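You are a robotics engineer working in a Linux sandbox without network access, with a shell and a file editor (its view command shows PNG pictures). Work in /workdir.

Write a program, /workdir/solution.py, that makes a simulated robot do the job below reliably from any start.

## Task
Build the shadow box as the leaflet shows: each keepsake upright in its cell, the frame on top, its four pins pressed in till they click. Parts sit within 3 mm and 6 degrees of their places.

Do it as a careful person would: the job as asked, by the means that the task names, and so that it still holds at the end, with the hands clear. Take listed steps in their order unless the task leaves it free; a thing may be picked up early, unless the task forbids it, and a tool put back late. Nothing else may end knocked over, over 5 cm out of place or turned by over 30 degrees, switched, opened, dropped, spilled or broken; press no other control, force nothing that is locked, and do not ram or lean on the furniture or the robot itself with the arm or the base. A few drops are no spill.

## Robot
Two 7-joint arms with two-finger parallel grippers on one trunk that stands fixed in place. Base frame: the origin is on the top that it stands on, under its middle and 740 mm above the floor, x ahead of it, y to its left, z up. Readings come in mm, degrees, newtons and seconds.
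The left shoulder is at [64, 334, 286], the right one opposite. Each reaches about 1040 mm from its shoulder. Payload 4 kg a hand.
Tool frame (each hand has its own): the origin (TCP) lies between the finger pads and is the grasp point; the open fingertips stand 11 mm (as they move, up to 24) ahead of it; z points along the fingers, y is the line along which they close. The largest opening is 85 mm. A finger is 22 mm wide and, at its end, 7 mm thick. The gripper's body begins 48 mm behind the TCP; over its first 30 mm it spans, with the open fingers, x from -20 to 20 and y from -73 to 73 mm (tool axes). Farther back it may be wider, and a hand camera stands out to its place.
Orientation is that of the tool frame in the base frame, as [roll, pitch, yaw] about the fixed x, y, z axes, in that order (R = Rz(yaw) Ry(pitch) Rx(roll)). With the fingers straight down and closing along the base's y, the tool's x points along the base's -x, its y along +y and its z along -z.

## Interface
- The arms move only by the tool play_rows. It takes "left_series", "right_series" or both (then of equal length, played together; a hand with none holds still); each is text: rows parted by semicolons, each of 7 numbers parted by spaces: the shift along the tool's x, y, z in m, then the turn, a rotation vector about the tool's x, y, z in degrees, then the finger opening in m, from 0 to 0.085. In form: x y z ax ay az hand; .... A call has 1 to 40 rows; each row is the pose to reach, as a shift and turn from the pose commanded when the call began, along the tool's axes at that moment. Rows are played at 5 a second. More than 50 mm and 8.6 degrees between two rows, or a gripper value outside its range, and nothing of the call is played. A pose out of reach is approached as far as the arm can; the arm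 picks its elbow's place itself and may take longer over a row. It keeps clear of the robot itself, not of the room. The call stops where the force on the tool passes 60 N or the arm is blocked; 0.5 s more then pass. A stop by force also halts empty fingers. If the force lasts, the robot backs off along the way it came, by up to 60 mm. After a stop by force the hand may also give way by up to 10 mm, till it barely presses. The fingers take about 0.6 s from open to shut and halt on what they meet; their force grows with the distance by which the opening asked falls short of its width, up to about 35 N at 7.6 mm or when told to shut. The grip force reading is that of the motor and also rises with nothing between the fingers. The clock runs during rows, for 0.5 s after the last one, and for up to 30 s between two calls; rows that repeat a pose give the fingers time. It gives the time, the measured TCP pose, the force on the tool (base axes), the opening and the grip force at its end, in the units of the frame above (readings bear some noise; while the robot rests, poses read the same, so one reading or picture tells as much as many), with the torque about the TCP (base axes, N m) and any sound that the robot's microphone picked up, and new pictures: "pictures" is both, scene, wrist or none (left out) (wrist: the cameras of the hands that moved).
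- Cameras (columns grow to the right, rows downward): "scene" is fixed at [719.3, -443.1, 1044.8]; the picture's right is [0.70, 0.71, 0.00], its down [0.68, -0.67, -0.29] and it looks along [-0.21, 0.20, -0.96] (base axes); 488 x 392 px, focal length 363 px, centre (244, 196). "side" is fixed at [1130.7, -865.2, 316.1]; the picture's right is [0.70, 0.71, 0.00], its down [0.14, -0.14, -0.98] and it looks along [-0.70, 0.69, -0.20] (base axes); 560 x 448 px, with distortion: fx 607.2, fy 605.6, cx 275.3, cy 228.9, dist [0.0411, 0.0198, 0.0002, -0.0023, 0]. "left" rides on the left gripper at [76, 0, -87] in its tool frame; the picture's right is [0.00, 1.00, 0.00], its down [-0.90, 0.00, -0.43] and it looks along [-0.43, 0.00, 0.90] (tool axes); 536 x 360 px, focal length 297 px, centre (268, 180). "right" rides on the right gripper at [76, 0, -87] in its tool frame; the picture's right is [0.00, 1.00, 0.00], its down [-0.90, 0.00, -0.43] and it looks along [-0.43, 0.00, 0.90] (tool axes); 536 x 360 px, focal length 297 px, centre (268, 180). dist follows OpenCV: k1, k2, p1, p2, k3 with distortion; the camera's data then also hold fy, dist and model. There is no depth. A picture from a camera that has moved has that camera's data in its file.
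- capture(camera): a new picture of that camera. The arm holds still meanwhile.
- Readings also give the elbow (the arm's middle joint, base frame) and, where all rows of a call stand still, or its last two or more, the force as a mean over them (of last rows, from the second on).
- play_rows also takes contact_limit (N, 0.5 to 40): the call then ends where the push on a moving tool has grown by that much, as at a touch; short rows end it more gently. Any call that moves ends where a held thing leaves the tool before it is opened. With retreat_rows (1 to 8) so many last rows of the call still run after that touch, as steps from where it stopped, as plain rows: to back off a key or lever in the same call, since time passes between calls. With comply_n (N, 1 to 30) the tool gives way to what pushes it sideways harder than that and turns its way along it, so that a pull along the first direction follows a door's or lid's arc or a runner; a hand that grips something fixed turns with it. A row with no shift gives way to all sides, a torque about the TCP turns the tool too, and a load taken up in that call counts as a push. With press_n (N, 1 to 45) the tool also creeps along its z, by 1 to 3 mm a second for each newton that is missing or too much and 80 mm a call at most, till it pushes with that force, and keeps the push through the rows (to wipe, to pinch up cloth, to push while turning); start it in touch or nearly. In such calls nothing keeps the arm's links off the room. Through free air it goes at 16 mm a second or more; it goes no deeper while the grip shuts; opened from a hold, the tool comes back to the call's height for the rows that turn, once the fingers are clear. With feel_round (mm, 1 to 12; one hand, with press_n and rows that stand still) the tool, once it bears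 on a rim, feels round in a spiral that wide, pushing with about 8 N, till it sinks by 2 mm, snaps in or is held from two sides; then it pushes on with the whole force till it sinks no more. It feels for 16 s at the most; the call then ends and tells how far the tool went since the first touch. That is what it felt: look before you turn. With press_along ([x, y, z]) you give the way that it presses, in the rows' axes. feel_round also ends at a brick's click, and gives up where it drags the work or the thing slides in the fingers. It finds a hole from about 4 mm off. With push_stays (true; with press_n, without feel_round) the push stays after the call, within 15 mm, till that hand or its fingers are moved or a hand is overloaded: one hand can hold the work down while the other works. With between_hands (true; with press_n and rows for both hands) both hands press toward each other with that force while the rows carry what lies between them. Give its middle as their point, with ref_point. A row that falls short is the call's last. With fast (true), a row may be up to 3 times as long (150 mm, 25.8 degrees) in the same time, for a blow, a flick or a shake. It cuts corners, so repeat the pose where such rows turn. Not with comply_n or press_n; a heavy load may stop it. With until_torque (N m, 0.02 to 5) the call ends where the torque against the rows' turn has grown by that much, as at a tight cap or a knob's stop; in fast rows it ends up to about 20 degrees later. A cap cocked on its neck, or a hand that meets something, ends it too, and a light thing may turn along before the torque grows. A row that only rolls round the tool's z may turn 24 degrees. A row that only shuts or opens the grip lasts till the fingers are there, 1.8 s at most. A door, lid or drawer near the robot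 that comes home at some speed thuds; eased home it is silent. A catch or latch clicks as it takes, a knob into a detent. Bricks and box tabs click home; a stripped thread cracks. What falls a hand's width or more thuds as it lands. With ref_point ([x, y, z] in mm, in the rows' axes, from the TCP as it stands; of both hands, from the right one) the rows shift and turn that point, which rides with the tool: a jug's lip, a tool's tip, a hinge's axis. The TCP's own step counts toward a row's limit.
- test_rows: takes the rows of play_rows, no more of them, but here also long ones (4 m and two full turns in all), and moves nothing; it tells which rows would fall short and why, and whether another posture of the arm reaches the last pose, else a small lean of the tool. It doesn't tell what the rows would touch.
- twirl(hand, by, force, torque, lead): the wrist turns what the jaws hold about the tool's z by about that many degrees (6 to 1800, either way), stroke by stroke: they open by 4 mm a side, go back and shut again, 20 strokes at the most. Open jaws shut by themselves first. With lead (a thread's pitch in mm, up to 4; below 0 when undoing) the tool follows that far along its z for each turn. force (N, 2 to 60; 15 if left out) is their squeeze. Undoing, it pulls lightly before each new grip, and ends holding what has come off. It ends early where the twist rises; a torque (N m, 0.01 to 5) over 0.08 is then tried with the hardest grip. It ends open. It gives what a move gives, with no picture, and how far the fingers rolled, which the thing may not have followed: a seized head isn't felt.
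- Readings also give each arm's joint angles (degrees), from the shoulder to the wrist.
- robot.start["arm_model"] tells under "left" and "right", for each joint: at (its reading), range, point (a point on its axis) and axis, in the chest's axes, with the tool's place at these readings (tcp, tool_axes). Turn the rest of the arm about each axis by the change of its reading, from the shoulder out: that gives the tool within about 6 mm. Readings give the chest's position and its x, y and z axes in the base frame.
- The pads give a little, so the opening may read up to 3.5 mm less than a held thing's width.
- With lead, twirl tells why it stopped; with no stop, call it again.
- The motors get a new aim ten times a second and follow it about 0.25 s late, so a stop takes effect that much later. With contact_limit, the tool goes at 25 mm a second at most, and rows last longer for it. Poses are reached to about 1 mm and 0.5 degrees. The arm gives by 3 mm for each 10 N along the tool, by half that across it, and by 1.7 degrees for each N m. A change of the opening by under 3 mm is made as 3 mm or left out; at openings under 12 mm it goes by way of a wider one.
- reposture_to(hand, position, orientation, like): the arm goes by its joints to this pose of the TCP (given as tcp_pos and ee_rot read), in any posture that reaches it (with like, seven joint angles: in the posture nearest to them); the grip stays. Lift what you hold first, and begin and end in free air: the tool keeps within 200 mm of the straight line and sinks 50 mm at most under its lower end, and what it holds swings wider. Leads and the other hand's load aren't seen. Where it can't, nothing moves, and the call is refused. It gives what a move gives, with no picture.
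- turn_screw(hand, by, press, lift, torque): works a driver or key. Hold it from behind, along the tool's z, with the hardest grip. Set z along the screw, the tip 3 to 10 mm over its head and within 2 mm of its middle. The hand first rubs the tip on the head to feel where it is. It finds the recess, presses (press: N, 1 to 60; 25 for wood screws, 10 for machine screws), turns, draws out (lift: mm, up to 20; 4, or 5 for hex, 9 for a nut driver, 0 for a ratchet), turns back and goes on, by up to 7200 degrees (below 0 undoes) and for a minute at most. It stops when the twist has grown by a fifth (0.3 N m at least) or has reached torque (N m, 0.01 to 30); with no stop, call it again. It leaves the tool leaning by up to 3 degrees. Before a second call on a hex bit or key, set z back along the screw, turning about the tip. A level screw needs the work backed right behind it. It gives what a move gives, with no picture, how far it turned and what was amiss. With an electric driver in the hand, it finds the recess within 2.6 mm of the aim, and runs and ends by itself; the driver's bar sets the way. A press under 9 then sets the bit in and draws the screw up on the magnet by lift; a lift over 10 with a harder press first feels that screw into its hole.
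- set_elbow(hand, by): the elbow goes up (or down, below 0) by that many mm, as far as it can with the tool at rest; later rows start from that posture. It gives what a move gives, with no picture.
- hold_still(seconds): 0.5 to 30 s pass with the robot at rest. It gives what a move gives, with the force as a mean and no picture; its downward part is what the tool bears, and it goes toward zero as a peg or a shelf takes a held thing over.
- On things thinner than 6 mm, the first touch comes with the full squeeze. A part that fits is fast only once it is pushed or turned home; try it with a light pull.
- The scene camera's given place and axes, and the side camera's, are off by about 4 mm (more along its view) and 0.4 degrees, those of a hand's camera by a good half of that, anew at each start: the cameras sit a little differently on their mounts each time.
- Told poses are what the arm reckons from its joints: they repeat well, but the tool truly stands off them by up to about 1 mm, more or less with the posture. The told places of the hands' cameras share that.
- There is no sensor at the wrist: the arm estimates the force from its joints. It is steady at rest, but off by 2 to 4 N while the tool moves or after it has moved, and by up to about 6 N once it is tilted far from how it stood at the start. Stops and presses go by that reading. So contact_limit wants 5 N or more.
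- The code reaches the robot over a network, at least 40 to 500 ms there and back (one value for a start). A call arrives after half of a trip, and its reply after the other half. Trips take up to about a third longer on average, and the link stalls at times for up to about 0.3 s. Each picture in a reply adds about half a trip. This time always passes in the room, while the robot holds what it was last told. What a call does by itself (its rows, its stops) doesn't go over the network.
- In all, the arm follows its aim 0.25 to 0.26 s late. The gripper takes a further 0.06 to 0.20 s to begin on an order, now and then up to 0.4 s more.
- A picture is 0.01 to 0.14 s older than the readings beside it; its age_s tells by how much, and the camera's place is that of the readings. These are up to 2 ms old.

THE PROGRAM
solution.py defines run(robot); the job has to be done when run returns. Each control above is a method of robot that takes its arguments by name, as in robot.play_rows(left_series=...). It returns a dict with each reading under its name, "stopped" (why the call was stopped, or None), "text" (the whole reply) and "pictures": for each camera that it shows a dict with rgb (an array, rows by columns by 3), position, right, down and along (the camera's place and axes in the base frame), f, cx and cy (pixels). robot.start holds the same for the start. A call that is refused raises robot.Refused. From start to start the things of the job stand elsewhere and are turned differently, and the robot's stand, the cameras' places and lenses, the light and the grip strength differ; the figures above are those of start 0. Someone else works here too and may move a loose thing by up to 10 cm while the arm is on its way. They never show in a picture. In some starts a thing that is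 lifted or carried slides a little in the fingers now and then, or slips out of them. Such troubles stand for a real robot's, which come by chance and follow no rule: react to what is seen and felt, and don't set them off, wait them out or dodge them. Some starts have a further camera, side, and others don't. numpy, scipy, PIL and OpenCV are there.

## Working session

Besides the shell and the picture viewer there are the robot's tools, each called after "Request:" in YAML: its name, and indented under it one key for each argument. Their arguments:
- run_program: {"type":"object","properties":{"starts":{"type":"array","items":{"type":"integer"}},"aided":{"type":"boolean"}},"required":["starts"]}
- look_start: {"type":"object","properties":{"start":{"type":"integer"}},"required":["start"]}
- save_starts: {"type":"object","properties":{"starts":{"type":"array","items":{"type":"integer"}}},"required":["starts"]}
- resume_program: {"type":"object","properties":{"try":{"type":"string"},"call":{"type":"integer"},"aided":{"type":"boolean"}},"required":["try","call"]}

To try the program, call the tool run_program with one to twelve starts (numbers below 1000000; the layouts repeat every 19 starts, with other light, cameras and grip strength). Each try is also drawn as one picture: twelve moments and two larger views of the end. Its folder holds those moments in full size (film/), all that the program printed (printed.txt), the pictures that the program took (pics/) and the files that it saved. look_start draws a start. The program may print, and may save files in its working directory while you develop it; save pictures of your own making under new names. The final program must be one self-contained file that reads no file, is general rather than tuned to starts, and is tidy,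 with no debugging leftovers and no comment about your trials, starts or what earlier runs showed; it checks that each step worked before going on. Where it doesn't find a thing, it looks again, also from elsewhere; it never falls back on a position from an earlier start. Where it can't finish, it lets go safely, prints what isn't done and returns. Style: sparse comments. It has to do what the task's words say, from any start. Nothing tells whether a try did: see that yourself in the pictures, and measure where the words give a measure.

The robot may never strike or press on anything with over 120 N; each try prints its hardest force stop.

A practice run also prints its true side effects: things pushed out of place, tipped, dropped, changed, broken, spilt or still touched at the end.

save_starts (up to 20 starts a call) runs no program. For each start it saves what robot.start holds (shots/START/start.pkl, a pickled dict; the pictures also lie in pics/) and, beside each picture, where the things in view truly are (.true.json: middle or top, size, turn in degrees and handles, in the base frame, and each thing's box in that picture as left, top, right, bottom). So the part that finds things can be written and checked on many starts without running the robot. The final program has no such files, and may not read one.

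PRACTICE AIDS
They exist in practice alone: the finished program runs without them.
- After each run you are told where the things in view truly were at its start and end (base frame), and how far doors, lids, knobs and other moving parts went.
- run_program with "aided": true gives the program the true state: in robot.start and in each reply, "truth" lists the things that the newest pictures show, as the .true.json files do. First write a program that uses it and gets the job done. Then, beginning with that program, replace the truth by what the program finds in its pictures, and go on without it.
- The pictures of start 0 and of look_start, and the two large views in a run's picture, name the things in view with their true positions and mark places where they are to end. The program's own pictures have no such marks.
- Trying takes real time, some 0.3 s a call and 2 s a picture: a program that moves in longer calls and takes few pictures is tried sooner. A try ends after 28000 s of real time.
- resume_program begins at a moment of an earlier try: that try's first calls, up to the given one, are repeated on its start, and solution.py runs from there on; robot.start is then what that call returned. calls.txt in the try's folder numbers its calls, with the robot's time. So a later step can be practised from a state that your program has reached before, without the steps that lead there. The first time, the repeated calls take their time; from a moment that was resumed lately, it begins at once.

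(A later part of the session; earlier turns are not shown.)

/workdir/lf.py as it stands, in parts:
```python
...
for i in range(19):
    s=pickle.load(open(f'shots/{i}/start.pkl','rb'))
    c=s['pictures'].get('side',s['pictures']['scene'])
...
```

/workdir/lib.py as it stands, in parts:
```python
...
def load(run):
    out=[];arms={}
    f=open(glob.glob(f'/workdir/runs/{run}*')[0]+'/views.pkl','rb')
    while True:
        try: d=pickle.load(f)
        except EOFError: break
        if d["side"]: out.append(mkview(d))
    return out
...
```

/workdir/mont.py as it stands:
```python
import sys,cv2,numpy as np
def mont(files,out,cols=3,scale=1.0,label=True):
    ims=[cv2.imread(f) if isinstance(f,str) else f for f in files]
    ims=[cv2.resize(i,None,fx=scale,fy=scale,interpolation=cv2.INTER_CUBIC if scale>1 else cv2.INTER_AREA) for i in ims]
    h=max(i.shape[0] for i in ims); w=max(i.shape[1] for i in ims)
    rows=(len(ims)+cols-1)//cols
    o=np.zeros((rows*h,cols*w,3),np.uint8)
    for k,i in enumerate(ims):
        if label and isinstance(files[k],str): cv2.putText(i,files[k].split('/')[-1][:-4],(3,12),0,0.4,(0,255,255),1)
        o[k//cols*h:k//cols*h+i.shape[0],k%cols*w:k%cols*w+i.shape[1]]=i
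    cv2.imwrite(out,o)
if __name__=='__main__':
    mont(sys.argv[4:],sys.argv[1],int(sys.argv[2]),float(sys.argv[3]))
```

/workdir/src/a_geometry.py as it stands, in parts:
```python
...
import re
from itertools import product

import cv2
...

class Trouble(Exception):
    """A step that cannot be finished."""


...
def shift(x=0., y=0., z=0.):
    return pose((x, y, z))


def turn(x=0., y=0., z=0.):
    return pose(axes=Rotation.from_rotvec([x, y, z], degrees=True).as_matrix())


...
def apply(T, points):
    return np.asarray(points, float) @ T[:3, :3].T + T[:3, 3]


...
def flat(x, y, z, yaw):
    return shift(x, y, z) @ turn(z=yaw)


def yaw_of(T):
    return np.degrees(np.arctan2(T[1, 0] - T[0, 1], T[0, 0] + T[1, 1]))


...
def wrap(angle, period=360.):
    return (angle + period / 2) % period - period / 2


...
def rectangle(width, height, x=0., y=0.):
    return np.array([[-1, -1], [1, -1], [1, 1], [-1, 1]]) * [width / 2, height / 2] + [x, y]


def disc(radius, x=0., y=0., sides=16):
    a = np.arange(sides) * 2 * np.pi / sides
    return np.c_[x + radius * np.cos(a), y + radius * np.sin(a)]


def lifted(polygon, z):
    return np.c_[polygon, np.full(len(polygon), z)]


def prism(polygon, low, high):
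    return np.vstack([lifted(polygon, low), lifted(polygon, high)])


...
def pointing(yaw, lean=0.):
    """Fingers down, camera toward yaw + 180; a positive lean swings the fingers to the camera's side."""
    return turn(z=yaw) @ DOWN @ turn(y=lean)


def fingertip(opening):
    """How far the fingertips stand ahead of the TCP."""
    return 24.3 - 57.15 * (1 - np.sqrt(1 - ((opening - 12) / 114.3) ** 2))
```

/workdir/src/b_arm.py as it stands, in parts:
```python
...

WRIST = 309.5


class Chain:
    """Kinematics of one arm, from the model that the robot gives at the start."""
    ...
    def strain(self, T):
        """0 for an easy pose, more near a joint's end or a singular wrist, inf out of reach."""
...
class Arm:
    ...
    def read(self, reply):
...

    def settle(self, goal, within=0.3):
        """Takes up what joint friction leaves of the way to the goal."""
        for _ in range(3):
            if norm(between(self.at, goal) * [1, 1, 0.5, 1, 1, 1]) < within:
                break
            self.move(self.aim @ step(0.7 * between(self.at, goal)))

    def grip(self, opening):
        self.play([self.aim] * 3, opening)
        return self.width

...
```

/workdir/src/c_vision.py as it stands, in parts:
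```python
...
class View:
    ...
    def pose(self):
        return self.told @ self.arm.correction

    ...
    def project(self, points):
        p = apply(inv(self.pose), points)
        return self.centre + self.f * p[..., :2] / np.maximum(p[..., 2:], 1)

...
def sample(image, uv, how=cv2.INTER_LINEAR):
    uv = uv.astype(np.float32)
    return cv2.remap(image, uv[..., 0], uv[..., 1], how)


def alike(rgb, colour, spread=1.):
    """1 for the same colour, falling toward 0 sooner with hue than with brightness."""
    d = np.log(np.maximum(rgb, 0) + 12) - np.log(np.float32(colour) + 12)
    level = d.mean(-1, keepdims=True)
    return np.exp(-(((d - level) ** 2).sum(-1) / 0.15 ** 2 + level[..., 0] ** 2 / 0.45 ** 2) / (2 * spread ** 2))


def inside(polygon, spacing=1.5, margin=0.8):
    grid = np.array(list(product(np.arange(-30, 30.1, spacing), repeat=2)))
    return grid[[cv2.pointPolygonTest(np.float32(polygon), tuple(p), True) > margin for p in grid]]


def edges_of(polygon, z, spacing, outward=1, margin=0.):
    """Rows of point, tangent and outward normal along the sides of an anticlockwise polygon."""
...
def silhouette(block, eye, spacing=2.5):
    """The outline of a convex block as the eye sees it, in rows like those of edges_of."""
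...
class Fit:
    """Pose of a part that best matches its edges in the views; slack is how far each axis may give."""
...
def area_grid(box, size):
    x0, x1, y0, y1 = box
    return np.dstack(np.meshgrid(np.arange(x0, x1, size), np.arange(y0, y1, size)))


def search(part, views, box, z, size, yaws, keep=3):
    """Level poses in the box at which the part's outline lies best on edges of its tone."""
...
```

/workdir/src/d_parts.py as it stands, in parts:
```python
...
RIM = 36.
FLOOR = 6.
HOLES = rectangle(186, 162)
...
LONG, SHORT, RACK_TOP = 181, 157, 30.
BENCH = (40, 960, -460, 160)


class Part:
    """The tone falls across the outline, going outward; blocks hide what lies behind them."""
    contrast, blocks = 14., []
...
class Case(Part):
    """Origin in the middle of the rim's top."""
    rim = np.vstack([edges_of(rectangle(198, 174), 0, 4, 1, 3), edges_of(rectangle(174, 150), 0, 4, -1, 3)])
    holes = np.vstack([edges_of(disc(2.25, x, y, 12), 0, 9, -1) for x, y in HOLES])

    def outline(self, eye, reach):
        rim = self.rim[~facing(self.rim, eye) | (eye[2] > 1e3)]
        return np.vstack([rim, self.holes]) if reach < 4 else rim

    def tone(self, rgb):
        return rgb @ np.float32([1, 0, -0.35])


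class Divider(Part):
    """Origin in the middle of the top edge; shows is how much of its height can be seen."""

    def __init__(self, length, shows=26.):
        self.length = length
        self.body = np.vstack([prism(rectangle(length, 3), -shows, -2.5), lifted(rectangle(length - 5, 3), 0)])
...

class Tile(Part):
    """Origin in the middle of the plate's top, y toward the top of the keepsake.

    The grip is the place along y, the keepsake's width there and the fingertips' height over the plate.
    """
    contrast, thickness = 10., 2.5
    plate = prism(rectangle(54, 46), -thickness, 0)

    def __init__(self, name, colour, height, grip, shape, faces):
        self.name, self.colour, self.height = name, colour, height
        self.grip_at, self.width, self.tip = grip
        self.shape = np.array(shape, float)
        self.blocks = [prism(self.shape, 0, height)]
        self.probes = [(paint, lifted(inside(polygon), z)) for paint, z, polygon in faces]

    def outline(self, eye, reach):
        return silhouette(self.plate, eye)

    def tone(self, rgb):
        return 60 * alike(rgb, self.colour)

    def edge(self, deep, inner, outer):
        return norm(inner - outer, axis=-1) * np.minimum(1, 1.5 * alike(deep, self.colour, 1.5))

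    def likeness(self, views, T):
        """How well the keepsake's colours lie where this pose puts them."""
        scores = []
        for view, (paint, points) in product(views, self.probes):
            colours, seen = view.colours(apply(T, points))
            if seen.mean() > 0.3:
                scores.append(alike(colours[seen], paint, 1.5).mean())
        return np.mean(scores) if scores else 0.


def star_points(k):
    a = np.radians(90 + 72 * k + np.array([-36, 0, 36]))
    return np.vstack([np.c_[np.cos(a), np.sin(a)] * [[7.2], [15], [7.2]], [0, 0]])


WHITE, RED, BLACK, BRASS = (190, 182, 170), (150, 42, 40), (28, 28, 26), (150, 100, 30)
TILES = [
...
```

View /workdir/v/a.png

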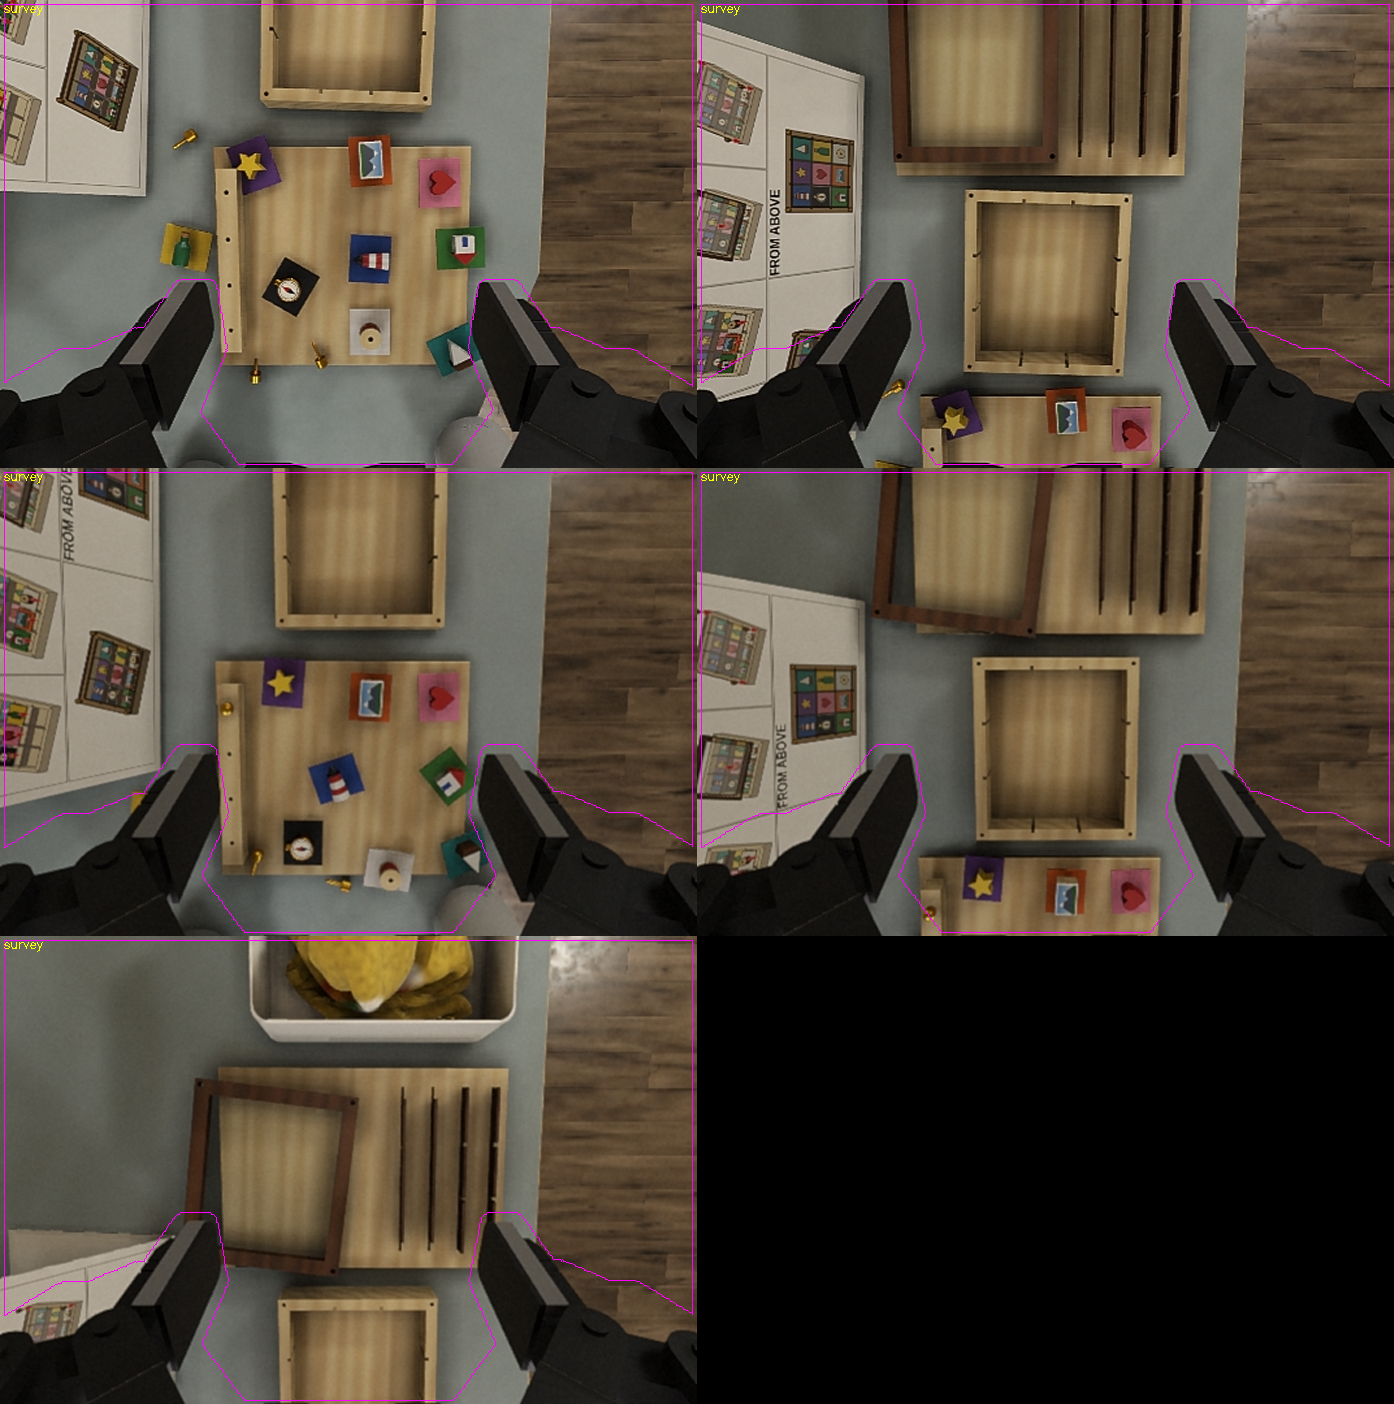

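```bash
cd /workdir && python3 - <<'E'
import re
s=open('src/d_parts.py').read()
a=s.index('class Tile(Part):'); 
new='''class Tile(Part):
    """Origin in the middle of the plate's top, y toward the top of the keepsake.

    A hold is the way the jaws close (0 along x, 90 along y), the y of the grip,
    the keepsake's width there and the fingertips' height over the plate.
    """
    contrast, thickness = 10., 2.5
    plate = prism(rectangle(54, 46), -thickness, 0)

    def __init__(self, name, colour, height, holds, shape, faces):
        self.name, self.colour, self.height, self.holds = name, colour, height, holds
        self.shape = np.array(shape, float)
        self.blocks = [prism(self.shape, 0, height)]
        self.probes = [(paint, lifted(inside(polygon), z)) for paint, z, polygon in faces]

    def outline(self, eye, reach):
        return silhouette(self.plate, eye)

    def tone(self, rgb):
        return 60 * alike(rgb, self.colour, 1.3)

    def edge(self, deep, inner, outer):
        return norm(inner - outer, axis=-1) * np.minimum(1, 1.5 * alike(deep, self.colour, 1.5))

    def likeness(self, views, T):
        """How well the keepsake's colours lie where this pose puts them."""
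        scores = []
        for view, (paint, points) in product(views, self.probes):
            colours, seen = view.colours(apply(T, points))
            if seen.mean() > 0.3:
                scores.append(alike(colours[seen], paint, 1.5).mean())
        return np.mean(scores) if scores else 0.

    def match(self, views, guess, slack, reaches=(8, 4, 2, 2)):
        fit = Fit(self, views, guess, slack, reaches)
        ways = [(self.likeness(views, T), T) for T in (fit.pose, fit.pose @ turn(z=180))]
        fit.likeness, fit.pose = max(ways, key=lambda way: way[0])
        fit.score = fit.likeness * min(fit.share, fit.count / (30 * len(views)))
        return fit

    def spot(self, view, box, levels, size, slack):
        """Best match in the box, starting from level poses at the given heights."""
        guesses = [T for z in levels for T in search(self, [view], box, z, size, range(0, 180, 6), 2)]
        return max((self.match([view], T @ turn(z=a), slack) for T in guesses for a in (0, 90)), key=lambda f: f.score)


def star_point(k):
    a = np.radians(90 + 72 * k + np.array([-25, 0, 25]))
    return np.c_[np.cos(a), np.sin(a)] * [[8], [15], [8]]


WHITE, RED, BLACK = (185, 172, 158), (135, 32, 28), (22, 19, 17)
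TILES = [
    Tile("lighthouse", (34, 48, 90), 19.5, [(0, -3, 19, 3)], [(-9.5, -20), (9.5, -20), (7.7, 10), (0, 19.5), (-7.7, 10)],
         [(WHITE, 18.5, rectangle(8, 6, 0, -16.5)), (RED, 18, rectangle(8, 6, 0, -9.5)),
          (WHITE, 17.3, rectangle(8, 6, 0, -2.4)), (RED, 16.7, rectangle(8, 6, 0, 5)),
          (BLACK, 14, rectangle(5, 6, 0, 13))]),
    Tile("star", (84, 51, 94), 15.5, [(0, 2, 28.5, 7)], [star_point(k)[1] for k in range(5)],
         [((205, 160, 40), 15.5, star_point(k)) for k in range(5)]),
    Tile("boat", (31, 79, 72), 16.5, [(0, -4, 25.6, 8)], [(-9, -16.3), (9, -16.3), (12.8, -8), (-2.8, 17), (-12.8, -8)],
         [(WHITE, 16.5, [(-10, -8), (11, -8), (-2.8, 17)]), ((58, 35, 23), 16.5, rectangle(18, 8, 0, -12))]),
    Tile("compass", (31, 29, 26), 14.5, [(0, 0, 26, 6)], np.vstack([disc(13), rectangle(6, 5, 0, 15.5)]),
         [((205, 192, 165), 14.5, rectangle(5, 9, -6, 0)), ((205, 192, 165), 14.5, rectangle(5, 9, 6, 0)),
          ((150, 28, 24), 14.5, rectangle(2, 5, 0, 2.3)), ((105, 63, 7), 10, rectangle(5, 5, 0, 15.7))]),
    Tile("heart", (195, 103, 116), 16.5, [(0, 2, 26, 8)],
         [(0, -14), (13, 2), (12, 9), (7, 12), (-7, 12), (-12, 9), (-13, 2)],
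         [((165, 42, 38), 16.5, polygon) for polygon in (disc(3, 9, 8), disc(3, -9, 8), [(0, -14), (4, -8), (-4, -8)])]),
    Tile("bottle", (161, 122, 29), 18.5, [(0, -4, 18, 3)], [(-9, -20), (9, -20), (9, 4), (4.3, 19), (-4.3, 19), (-9, 4)],
         [((42, 76, 46), 17, rectangle(10, 20, 0, -8)), ((131, 88, 47), 13, rectangle(6, 4.5, 0, 16.5)),
          ((42, 76, 46), 17, rectangle(10, 5, 0, -16))]),
    Tile("house", (42, 73, 30), 17.5, [(0, 0, 26, 8)], [(-10, -15), (10, -15), (13, 3), (0, 15.7), (-13, 3)],
         [(RED, 17.5, [(-13, 3), (13, 3), (0, 15.7)]), (WHITE, 17.5, rectangle(20, 7, 0, -0.5)),
          ((40, 56, 106), 17.5, rectangle(5.5, 11, 0, -9.5))]),
    Tile("photo", (142, 59, 21), 15.5, [(90, 0, 24, 7)], rectangle(38, 24),
         [((50, 78, 40), 15.5, rectangle(34, 4, 0, -8.7)), ((85, 112, 140), 15.5, rectangle(18, 4.5, 7, 8)),
          ((58, 60, 66), 15.5, rectangle(22, 5, 0, -4.5))]),
    Tile("spool", (190, 172, 158), 21.5, [(0, 0, 24, 10), (90, 0, 24, 10)], disc(12),
         [((205, 172, 123), 21.5, disc(4.5, x, y)) for x, y in disc(7, sides=4)]),
]
CASE = Case()
'''
s=s[:a]+new
s=s.replace('''    holes = np.vstack([edges_of(disc(2.25, x, y, 12), 0, 9, -1) for x, y in HOLES])
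''','''    holes = np.vstack([edges_of(disc(2.25, x, y, 12), 0, 9, -1) for x, y in HOLES])
    colour = (198, 163, 110)
''').replace('''        return rgb @ np.float32([1, 0, -0.35])
''','''        return rgb @ np.float32([1, 0, -0.35])

    def balance(self, views, T):
        """Factors on red, green and blue that give the rim its true colour."""
        points = apply(T, edges_of(rectangle(189, 165), 0, 4, 1, 12)[:, :3])
        colours = np.vstack([colours[seen] for colours, seen in (view.colours(points) for view in views)])
        return np.float32(self.colour / np.median(colours, 0))
''')
open('src/d_parts.py','w').write(s)
E
cat >> lib.py <<'E'
import json
def truth(i):
    seen={}
    for f in glob.glob(f'/workdir/shots/{i%19}/pics/*.true.json'):
        for t in json.load(open(f))['things']: seen[t['name']]=t
    return seen
E
cat > t2.py <<'E'
from lib import *
import time
for r,s in (('011',16),('012',11),('013',0),('016',11)):
    V=load(r); tr=truth(s); c=tr['keepsake case']; S=[v for v in V if v.name=='survey']
    C=Fit(CASE,S,flat(*c['centre'][:2],36,c['yaw']),[9,9,1,.05,.05,4]).pose
    g=CASE.balance([v for v in V if v.name=='cal'] or S,C); print(r,g)
    v=S[0]; v.arm.gain=g
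    for t in TILES:
        t0=time.time(); f=t.spot(v,(40,620,-400,130),[9],2.,[5,5,1,1,1,8]); q=tr[t.name+' tile']
        print('  ',t.name,'%.2f %.2f %.2f'%(f.score,f.likeness,f.share),f.pose[:2,3]-q['centre'][:2],round(wrap(yaw_of(f.pose)-q['yaw'])),q['tilt'],'%.1fs'%(time.time()-t0))
E
python3 t2.py
```

```text
011 [1.18 1.15 1.14]
   lighthouse 0.79 0.81 0.97 [4.19 0.95] 0 0 0.5s
   star 0.69 0.78 0.88 [4.68 0.2 ] 1 5 0.5s
   boat 0.88 0.95 0.93 [4.74 0.94] 1 0 0.5s
   compass 0.73 0.74 0.99 [4.12 0.63] 0 0 0.5s
   heart 0.71 0.86 0.83 [ 4.32 -0.15] 0 0 0.5s
   bottle 0.54 0.74 0.73 [ 5.86 -2.  ] 1 0 0.5s
   house 0.85 0.85 1.00 [4.01 1.11] 0 0 0.5s
   photo 0.85 0.85 1.00 [3.96 1.08] -1 0 0.5s
   spool 0.99 0.99 1.00 [4.42 0.76] -180 0 0.5s
012 [1.13 1.11 1.13]
   lighthouse 0.73 0.78 0.94 [-0.77 -0.1 ] 0 0 0.5s
   star 0.56 0.56 1.00 [-1.08 -0.35] 0 0 0.5s
   boat 0.83 0.91 0.91 [-0.29  0.07] 0 0 0.5s
   compass 0.34 0.55 0.63 [0.6  0.49] -179 11 0.5s
   heart 0.83 0.93 0.89 [-0.47  0.02] 1 0 0.5s
   bottle 0.73 0.83 0.88 [-0.14 -0.63] 0 0 0.5s
   house 0.75 0.78 0.96 [-0.39 -0.32] 0 0 0.5s
   photo 0.91 0.91 1.00 [-0.93  0.08] 0 0 0.5s
   spool 0.98 0.98 1.00 [-0.68 -0.26] 0 0 0.5s
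013 [1.26 1.26 1.25]
   lighthouse 0.73 0.81 0.91 [2.21 2.12] 0 0 0.5s
   star 0.59 0.60 0.99 [2.32 1.58] 0 0 0.5s
   boat 0.62 0.91 0.68 [2.83 4.3 ] 2 15 0.5s
   compass 0.45 0.50 0.90 [2.09 2.09] 0 0 0.5s
   heart 0.77 0.84 0.91 [2.04 1.52] 0 0 0.5s
   bottle 0.08 0.12 0.71 [ 139.16 -249.97] 95 0 0.4s
   house 0.70 0.70 1.00 [2.23 2.37] 0 0 0.4s
   photo 0.88 0.88 1.00 [2.03 1.9 ] 0 0 0.4s
   spool 0.97 0.97 1.00 [2.11 2.17] -179 0 0.4s
016 [1.13 1.11 1.12]
   lighthouse 0.73 0.78 0.94 [-0.71 -0.24] 0 0 0.3s
   star 0.63 0.63 1.00 [-0.44 -0.4 ] 0 0 0.4s
   boat 0.84 0.90 0.93 [-0.46 -0.23] 0 0 0.4s
   compass 0.35 0.55 0.64 [0.82 0.47] -180 11 0.4s
   heart 0.83 0.95 0.88 [-0.41 -0.03] 1 0 0.4s
   bottle 0.81 0.88 0.92 [-0.39 -0.3 ] -1 0 0.4s
   house 0.77 0.77 1.00 [-0.95 -0.48] 0 0 0.4s
   photo 0.92 0.92 1.00 [-1.13 -0.21] 0 0 0.3s
   spool 0.98 0.98 1.00 [-1.3  -0.58] 0 0 0.4s
```

```bash
cd /workdir && rm -f v/a.png && cat > t3.py <<'E'
from lib import *
S=pickle.load(open('tiles.pkl','rb'))
def mk(rgb,P,f):
    a=types.SimpleNamespace(mount=np.eye(4),correction=np.eye(4),width=85,gain=np.ones(3,np.float32))
    v=View(dict(rgb=rgb,f=f,cx=268,cy=180,position=P[:3,3],right=P[:3,0],down=P[:3,1],along=P[:3,2]),a); v.free[:]=1; return v
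ims=[]
for t in TILES:
    if t.name not in ('star','compass','spool'): continue
    for rgb,P,f,T in S[t.name][:3]:
        v=mk(rgb,P,f); g=area_grid((-28,28,-28,28),1/6)[::-1]
        uv=v.project(apply(T,np.dstack([g,np.full(g.shape[:2],t.height)])))
        im=sample(v.rgb,uv,cv2.INTER_CUBIC).clip(0,255).astype(np.uint8)[...,::-1].copy()
        for k in range(-20,21,10):
            for j in range(-20,21,10): cv2.circle(im,(int((k+28)*6),int((28-j)*6)),1,(255,255,0),-1)
        ims.append(im)
mont(ims,'v/a.png',3,1)
E
python3 t3.py
```

```text
(no output)
```

View /workdir/v/a.png

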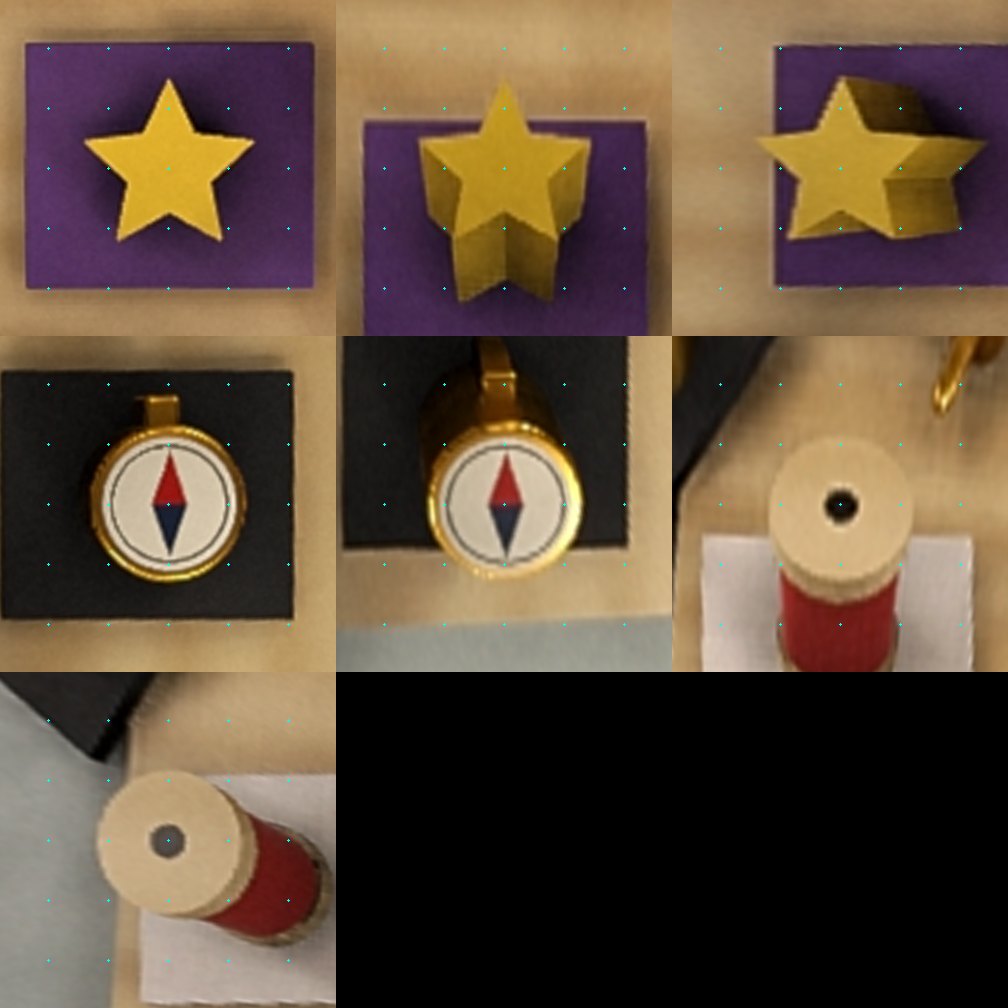

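```bash
cd /workdir && grep -l test_rows runs/*/calls.txt; grep -h -i "short\|reach" runs/*/printed.txt runs/*/log.txt runs/*/trace.txt 2>/dev/null | cut -c1-420 | sort -u | awk 'NR%6==1' | head -14; cat runs/016_start11/log.txt | head -30; tail -3 runs/016_start11/calls.txt | cut -c1-200
```

```text
runs/002_start0/calls.txt
    t 268.60 at [ 163.4 -269.2   76.6] err [-0.  0.  0. -0. -0. -0.] F [-0.7 -0.6 -1.2] w 85.30  ['left hand out of reach, approached as far as the arm can: row 4 (row 4: the arm would meet']
    t 304.70 at [ 247.5 -284.9   87. ] err [-0. -0. -0.  0.  0. -0.] F [-0.6 -0.5 -1.4] w 85.30  ['left hand out of reach, approached as far as the arm can: row 6 (row 6: the arm is stretch']
268.6 left at [ 163.4 -269.2   76.6] rot [179.8, 3.7, -90.0] q [81.4 55.3  2.4 61.1 -1.7 67.3 10.8] F [-0.7 -0.6 -1.2] w 85.3 ["left hand out of reach, approached as far as the arm can: row 4 (row 4: the arm would meet the robot's body; short by 3.0 mm and 2.0 degrees)"]
304.7 left at [ 247.5 -284.9   87. ] rot [-179.9, 16.5, -90.4] q [ 75.2  79.1   3.2   7.4   1.6 109.3  16.5] F [-0.6 -0.5 -1.4] w 85.3 ['left hand out of reach, approached as far as the arm can: row 6 (row 6: the arm is stretched; short by 5.0 mm and 4.0 degrees)']
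{'stopped': None, 'text': 'every row is in reach', 'every row is in reach': '', 'pictures': {}}
case [ 503.65 -208.5    33.94   99.59    0.03] 0.99
calibrated [ 504.62 -209.52   36.     99.75    0.  ] [ 1.14 -2.01 -2.36 -0.12  0.07 -0.12]
dividers [(157, array([ 742.24, -274.32,   30.05,   -2.25,    0.1 ])), (181, array([ 740.98, -307.3 ,   30.03,   -2.25,    0.04])), (181, array([ 739.58, -340.27,   29.99,   -2.19,    0.  ]))]
   at t 52.60 at [ 738.3 -307.2   41.4] err [ 0.43 -0.    0.35  0.22  0.11  0.13] F [-0.5  0.1  1.6] w 18.00  
   gripped t 54.20 at [ 738.3 -307.    41.3] err [ 0.39 -0.2   0.44  0.18  0.12  0.22] F [0.  0.5 1. ] w 2.70  
  in hand [-1.12  0.58 -0.    0.    0.    0.27] 1.00
  case moved [ 0.46 -0.15 -0.03  0.01  0.02  0.01] 1.00 134.00
   (3, -2.2, 14) far [ 0.18  1.33 -0.53] near [ 0.18  2.23 -1.44] F [ 1.3 -0.7  3. ] M [ 0.11 -0.08  0.09]
   (2.6, -3.6, 0) far [ 0.17  2.65 -3.65] near [ 0.17  2.65 -3.41] F [0.2 0.2 0.1] M [-0.12 -0.08  0.01]
   (1.9, -6, 0) far [ 0.3   2.22 -6.05] near [ 0.3   2.23 -5.81] F [-0.4 -0.2  0. ] M [-0.08 -0.18  0.08]
   down t 75.50 at [ 479.9 -215.4   43.6] err [ 0.03 -0.18  0.01 -0.01  0.02 -0.  ] F [-0.4 -1.1  1.4] w 2.70 stopped in row 13 (right hand): the force on the tool changed by as mu 
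dividers [(157, array([ 742.24, -274.64,   29.99,   -2.17,    0.06])), (181, array([ 739.73, -340.64,   29.99,   -2.12,    0.02]))]
   at t 90.50 at [ 736.6 -340.3   41.6] err [ 0.09 -0.22 -0.03 -0.16  0.08 -0.11] F [ 1.  -0.7  0.4] w 17.70  
   gripped t 92.30 at [ 736.6 -340.2   41.4] err [ 0.02 -0.32  0.15 -0.09  0.08 -0.01] F [ 0.6 -0.2  0.4] w 2.70  
  in hand [-0.85  0.56  0.    0.    0.    0.27] 1.00
  case moved [-0.61 -0.28  0.27 -0.01  0.01  0.03] 1.00 131.00
   (3, -2.2, 14) far [ 0.47  2.64 -1.75] near [ 0.47  2.39 -2.61] F [ 0.9 -0.9  1.5] M [ 0.04 -0.08  0.1 ]
   (2.6, -3.6, 0) far [ 0.73  2.95 -3.53] near [ 0.73  2.74 -3.64] F [-0.6  0.4 -0.3] M [-0.13 -0.14  0.03]
   (1.9, -6, 0) far [ 0.42  2.18 -5.84] near [ 0.42  2.08 -5.94] F [0.3 1.  0.1] M [-0.32 -0.01  0.16]
   down t 112.90 at [ 530.9 -207.2   43.3] err [ 0.65  0.2  -0.84  0.02  0.33 -0.06] F [-0.5 -1.3  3. ] w 2.70  
dividers [(157, array([ 743.56, -242.6 ,   30.03,   -2.17,    0.1 ])), (157, array([ 742.33, -275.61,   30.02,   -2.16,    0.08]))]
   at t 126.90 at [ 740.1 -241.6   41.4] err [-0.33 -0.88  0.08  0.03 -0.01 -0.1 ] F [ 0.2 -0.7 -0.1] w 18.40  
   gripped t 128.80 at [ 740.7 -242.3   41.8] err [ 0.4  -0.21 -0.09  0.1  -0.01 -0.01] F [0.7 1.5 0.4] w 3.10  
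  in hand [-1.    0.54  0.    0.   -0.    0.3 ] 0.89
  case moved [-0.44 -0.4  -0.19 -0.02  0.01  0.04] 1.00 129.00
   (3, -2.2, 14) far [ 0.35  2.18 -0.45] near [ 0.35  2.62 -0.58] F [-0.2 -1.7  5.7] M [-0.02  0.32 -0.07]
   (2.6, -3.6, 0) far [ 0.44  3.65 -3.16] near [ 0.44  3.65 -3.94] F [0.3 0.  0.4] M [ 0.    0.03 -0.06]
   (1.9, -6, 0) far [ 0.19  2.56 -6.2 ] near [ 0.19  2.57 -6.71] F [0.1 0.5 0.3] M [0.08 0.08 0.1 ]
   down t 147.00 at [ 498.6 -181.    43.8] err [ 0.89 -0.35 -1.52  0.13  0.28  0.05] F [ 0.1 -0.9  4. ] w 2.70  
dividers [(157, array([ 742.43, -275.61,   29.98,   -2.11,    0.04]))]
80 190.0 s play_rows
81 191.8 s play_rows
82 192.2 s capture
```

```bash
cd /workdir && python3 - <<'E'
s=open('src/a_geometry.py').read()
s=s.replace('''class Trouble(Exception):
    """A step that cannot be finished."""
''','''class Setback(Exception):
    """Something went wrong that another try may mend."""


class Trouble(Exception):
    """A step that cannot be finished."""
''')
s=s.replace("from itertools import product\n","from collections import namedtuple\nfrom itertools import product\n")
s=s.rstrip('\n')+'''


def finger_corners(opening):
    """Points up the outer corners of both fingers, in the tool frame."""
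    profile = ([(8, 7.5, 0)] + [(11, 7.5, up) for up in range(3, 38, 2)]
               + [(7, 13, up) for up in np.arange(6.5, 38, 2)] + [(15, 33, 42), (20, 33, 70)])
    return np.array([(a * x, b * (opening / 2 + y), fingertip(opening) - up)
                     for (x, y, up), a, b in product(profile, (1, -1), (1, -1))])
'''
open('src/a_geometry.py','w').write(s)

s=open('src/b_arm.py').read()
a=s.index('    def settle('); b=s.index('    def grip(')
s=s[:a]+s[b:]
s=s.replace('''WRIST = 309.5
''','''WRIST = 309.5
HAND = np.array([[0, 30, -25, 22], [0, -30, -25, 22], [70, 0, -100, 34],
                 [0, 0, -80, 40], [0, 0, -140, 45], [0, 0, -220, 46], [0, 0, -WRIST, 56]])
''')
open('src/b_arm.py','w').write(s)

s=open('src/c_vision.py').read()
s=s.replace('def inside(polygon, spacing=1.5, margin=0.8):','def inside(polygon, spacing=1., margin=0.7):')
open('src/c_vision.py','w').write(s)

s=open('src/d_parts.py').read()
s=s.replace('''         [((205, 192, 165), 14.5, rectangle(5, 9, -6, 0)), ((205, 192, 165), 14.5, rectangle(5, 9, 6, 0)),
          ((150, 28, 24), 14.5, rectangle(2, 5, 0, 2.3)), ((105, 63, 7), 10, rectangle(5, 5, 0, 15.7))]),''',
'''         [((205, 192, 165), 14.5, rectangle(4, 9, -6, 0)), ((205, 192, 165), 14.5, rectangle(4, 9, 6, 0)),
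          ((150, 28, 24), 14.5, [(-2.8, 0.3), (2.8, 0.3), (0, 8)]), ((105, 63, 7), 10, rectangle(5, 5, 0, 15.7)),
          ((32, 40, 62), 14.5, [(2.8, -0.3), (-2.8, -0.3), (0, -8)])]),''')
s=s.replace('''    A hold is the way the jaws close (0 along x, 90 along y), the y of the grip,
    the keepsake's width there and the fingertips' height over the plate.''','''    Each hold gives the way the jaws close (0 along x, 90 along y), the grip's middle in x and y,
    the keepsake's width there and the fingertips' height over the plate. The first is the firmest.''')
for old,new in [('[(0, -3, 19, 3)]','[(0, 0, -3, 19, 3), (90, 0, -0.3, 39.5, 4)]'),('[(0, 2, 28.5, 7)]','[(0, 0, 3, 28.5, 7), (90, 0, 1.4, 27.1, 7)]'),
 ('[(0, -4, 25.6, 8)]','[(0, 0, -6, 25.6, 8), (90, -1.5, 0.4, 33.3, 8)]'),('[(0, 0, 26, 6)]','[(0, 0, 0, 26, 6), (90, 0, 2.5, 31, 3.5)]'),
 ('[(0, 2, 26, 8)]','[(0, 0, 3, 26, 8), (90, 0, -1, 26, 8)]'),('[(0, -4, 18, 3)]','[(0, 0, -4, 18, 3), (90, 0, -0.5, 39, 4)]'),
 ('[(0, 0, 26, 8)]','[(0, 0, 1, 26, 8), (90, 0, 0.3, 30.7, 8)]'),('[(90, 0, 24, 7)]','[(90, 0, 0, 24, 7), (0, 0, 0, 38, 7)]'),
 ('[(0, 0, 24, 10), (90, 0, 24, 10)]','[(0, 0, 0, 24, 8), (90, 0, 0, 24, 10)]')]:
    assert s.count(old)==1,old
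    s=s.replace(old,new)
s=s.replace('''        self.name, self.colour, self.height, self.holds = name, colour, height, holds
''','''        self.name, self.colour, self.height = name, colour, height
        self.grasps = []
        for (rank, (way, x, y, width, tip)), flip, lean in product(enumerate(holds), (0, 180), range(-40, 41, 10)):
            over = max(tip, 2.5 + 8 * abs(np.sin(np.radians(lean))))
            G = shift(x, y, over) @ pointing(90 + way + flip, lean) @ shift(z=-fingertip(width))
            self.grasps.append(Grasp(G, width, rank + (lean / 20) ** 2))
''')
s=s.replace('''BENCH = (40, 960, -460, 160)
''','''BENCH = (40, 960, -460, 160)
WALL = 32.
CELLS = [shift(x, y, FLOOR + 2.5 - RIM) for y in (51, 0, -51) for x in (-59, 0, 59)]
Grasp = namedtuple("Grasp", "pose width cost")
''')
open('src/d_parts.py','w').write(s)
E
cat > t4.py <<'E'
from lib import *
import time
def crowding(posts,T):
    centres, radii = apply(T, HAND[:, :3]), HAND[:, 3]
    gaps = norm(centres[:, None, :2] - posts, axis=2) - radii[:, None] - 52
    gap = (gaps + np.maximum(centres[:, 2:] - 380, 0)).min()
    behind = (centres[:, 1] + radii - 0.5 * centres[:, 2])[centres[:, 0] + radii > 240]
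    return np.inf if gap < 0 else max(0, 30 - gap) / 10 + behind.max(initial=0) / 25
def fall(cell,G,width):
    p=apply(G,finger_corners(width+4)); out=(np.abs(p[:,:2])>[27.2,23.2]).any(1)
    q=apply(cell,p); wall=np.where((np.abs(q[:,:2])>[86,74]).any(1),0,WALL-RIM)
    return max(0,(wall+1-q[:,2])[out].max())
for i in range(19):
    st=pickle.load(open(f'shots/{i}/start.pkl','rb')); tr=truth(i)
    ch={s:Chain(st,s) for s in ('right','left')}; posts=np.array([c.points[0][:2] for c in ch.values()]+[[0,0]])
    c=tr['keepsake case']; C=flat(*c['centre'][:2],36,wrap(c['yaw']-45,180)+45)
    out=[];t0=time.time()
    for t,cell in zip(TILES,CELLS):
        q=tr[t.name+' tile']; T=flat(*q['centre'][:2],10,q['yaw']); o=[]
        for s,g in product(ch,t.grasps):
            a=ch[s].strain(T@g.pose)+crowding(posts,T@g.pose)+g.cost+(s=='left')
            if a<20:
                f=fall(cell,g.pose,g.width); b=ch[s].strain(C@cell@g.pose)+crowding(posts,C@cell@g.pose)+f/10
                o.append((a+min(b,8),b>8,s,g,f))
        a,r,s,g,f=min(o,key=lambda x:x[0]); k=[x is g for x in t.grasps].index(True)
        out.append(f"{t.name[:3]}:{s[0].upper()}{'ab'[k//18]}{(k%9-4)*10}{'*RELAY' if r else '/%d'%f}({a:.1f})")
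    print(i,' '.join(out),'%.0fs'%(time.time()-t0))
E
python3 t4.py
```

```text
0 lig:Ra-10/0(0.7) sta:Ra0/10(1.1) boa:Ra-40/19(6.5) com:La0/15(2.6) hea:Ra10/11(1.8) bot:Ra0/0(0.0) hou:La0/13(2.4) pho:Ra-10/16(1.9) spo:La-20/0(2.0) 1s
1 lig:Ra10/0(0.8) sta:Ra0/10(1.1) boa:Lb-10/21(4.5) com:Ra10/17(2.0) hea:Ra0/9(1.0) bot:Ra-10/0(0.2) hou:Ra10/15(3.1) pho:Ra0/14(1.5) spo:La10/0(1.2) 2s
2 lig:La0/0(1.1) sta:Ra0/10(1.1) boa:La10/15(4.4) com:La0/15(3.6) hea:La0/9(2.0) bot:Ra-10/0(0.4) hou:La10/15(3.5) pho:Ra-10/16(1.9) spo:La0/0(1.0) 2s
3 lig:La0/0(1.0) sta:Ra0/10(1.1) boa:La10/15(4.4) com:La0/15(2.6) hea:Ra-10/11(2.1) bot:Ra0/0(0.0) hou:La10/15(2.8) pho:Ra-10/16(1.9) spo:Ra-30/0(2.5) 2s
4 lig:La0/0(1.0) sta:Ra0/10(1.1) boa:Ra-30/18(4.6) com:La10/17(3.0) hea:Ra10/11(1.6) bot:Ra0/0(0.0) hou:La10/15(3.3) pho:Ra-10/16(1.9) spo:Ra-30/0(2.5) 2s
5 lig:La0/0(1.0) sta:Ra0/10(1.1) boa:Ra-30/18(4.9) com:Ra-10/17(2.4) hea:Ra-10/11(1.9) bot:Ra-10/0(0.3) hou:La0/13(2.6) pho:Ra-10/16(1.9) spo:La20/0(4.1) 2s
6 lig:Ra10/0(0.6) sta:Ra0/10(1.1) boa:La-10/15(2.8) com:Ra-10/17(2.0) hea:Ra0/9(1.0) bot:Ra0/0(1.9) hou:La10/15(2.8) pho:Ra0/14(1.5) spo:Ra-20/0(1.3) 2s
7 lig:Ra-10/0(0.6) sta:Ra0/10(1.1) boa:Ra-40/19(6.7) com:Ra0/15(1.9) hea:Ra0/9(1.1) bot:Ra0/0(0.0) hou:La10/15(2.8) pho:Ra0/14(1.5) spo:Ra-20/0(1.7) 2s
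8 lig:La0/0(1.0) sta:Ra0/10(1.1) boa:La-20/16(3.7) com:La0/15(2.6) hea:Ra-10/11(1.4) bot:Ra-10/0(0.3) hou:La0/13(2.4) pho:Ra-10/16(1.9) spo:Ra-30/0(3.0) 1s
9 lig:La0/0(1.0) sta:Ra0/10(1.1) boa:La10/15(4.4) com:La0/15(2.6) hea:Ra10/11(1.8) bot:Ra-10/0(0.3) hou:La0/13(2.4) pho:Ra-10/16(1.9) spo:Ra-30/0(2.8) 1s
10 lig:Ra10/0(0.6) sta:Ra0/10(1.1) boa:La-10/15(3.3) com:Ra-10/17(2.6) hea:Ra0/9(1.0) bot:Ra0/0(0.2) hou:Ra-10/15(2.3) pho:Ra0/14(1.6) spo:Ra-10/0(0.5) 1s
11 lig:La10/0(1.5) sta:Ra0/10(1.1) boa:La10/15(4.4) com:Rb-10/21(4.0) hea:La0/9(2.0) bot:Ra10/0(0.6) hou:La20/16(4.4) pho:Ra-10/16(1.9) spo:La0/0(1.0) 1s
12 lig:La0/0(1.0) sta:Ra0/10(1.1) boa:La10/15(4.4) com:La0/15(2.6) hea:Ra-10/11(1.4) bot:Ra0/0(2.6) hou:La0/13(2.4) pho:Ra0/14(1.5) spo:La10/0(1.9) 2s
13 lig:La0/0(1.0) sta:Ra0/10(1.1) boa:La-10/15(6.5) com:La-10/17(3.0) hea:Ra10/11(1.8) bot:Ra-10/0(0.2) hou:La0/13(2.4) pho:Ra-10/16(1.9) spo:La10/0(1.7) 2s
14 lig:La-10/0(1.3) sta:Ra0/10(1.1) boa:La10/15(4.4) com:La20/18(3.9) hea:Ra10/11(1.9) bot:Ra0/0(0.4) hou:La-20/16(4.5) pho:Ra-10/16(1.9) spo:La0/0(1.6) 2s
15 lig:La0/0(1.0) sta:Ra0/10(1.1) boa:La10/15(4.4) com:La0/15(2.6) hea:Ra10/11(1.4) bot:Ra0/0(1.4) hou:La0/13(2.4) pho:Ra0/14(1.7) spo:La10/0(1.9) 1s
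16 lig:Ra10/0(0.6) sta:Ra0/10(1.1) boa:La-10/15(2.8) com:Ra-10/17(2.0) hea:Ra0/9(1.0) bot:Ra0/0(1.0) hou:Ra-10/15(2.0) pho:Ra0/14(2.2) spo:Ra-20/0(1.7) 2s
17 lig:La0/0(1.0) sta:Ra0/10(1.1) boa:La-10/15(2.8) com:Ra-10/17(2.5) hea:Ra-10/11(1.4) bot:Ra-10/0(0.2) hou:La0/13(2.4) pho:Ra-10/16(1.9) spo:Ra-30/0(2.9) 2s
18 lig:Ra10/0(2.3) sta:Ra0/10(1.1) boa:La10/15(3.8) com:Ra10/17(3.1) hea:Ra10/11(2.2) bot:Ra0/0(0.0) hou:Rb-20/22(4.6) pho:Ra0/14(1.5) spo:La0/0(1.0) 2s
```

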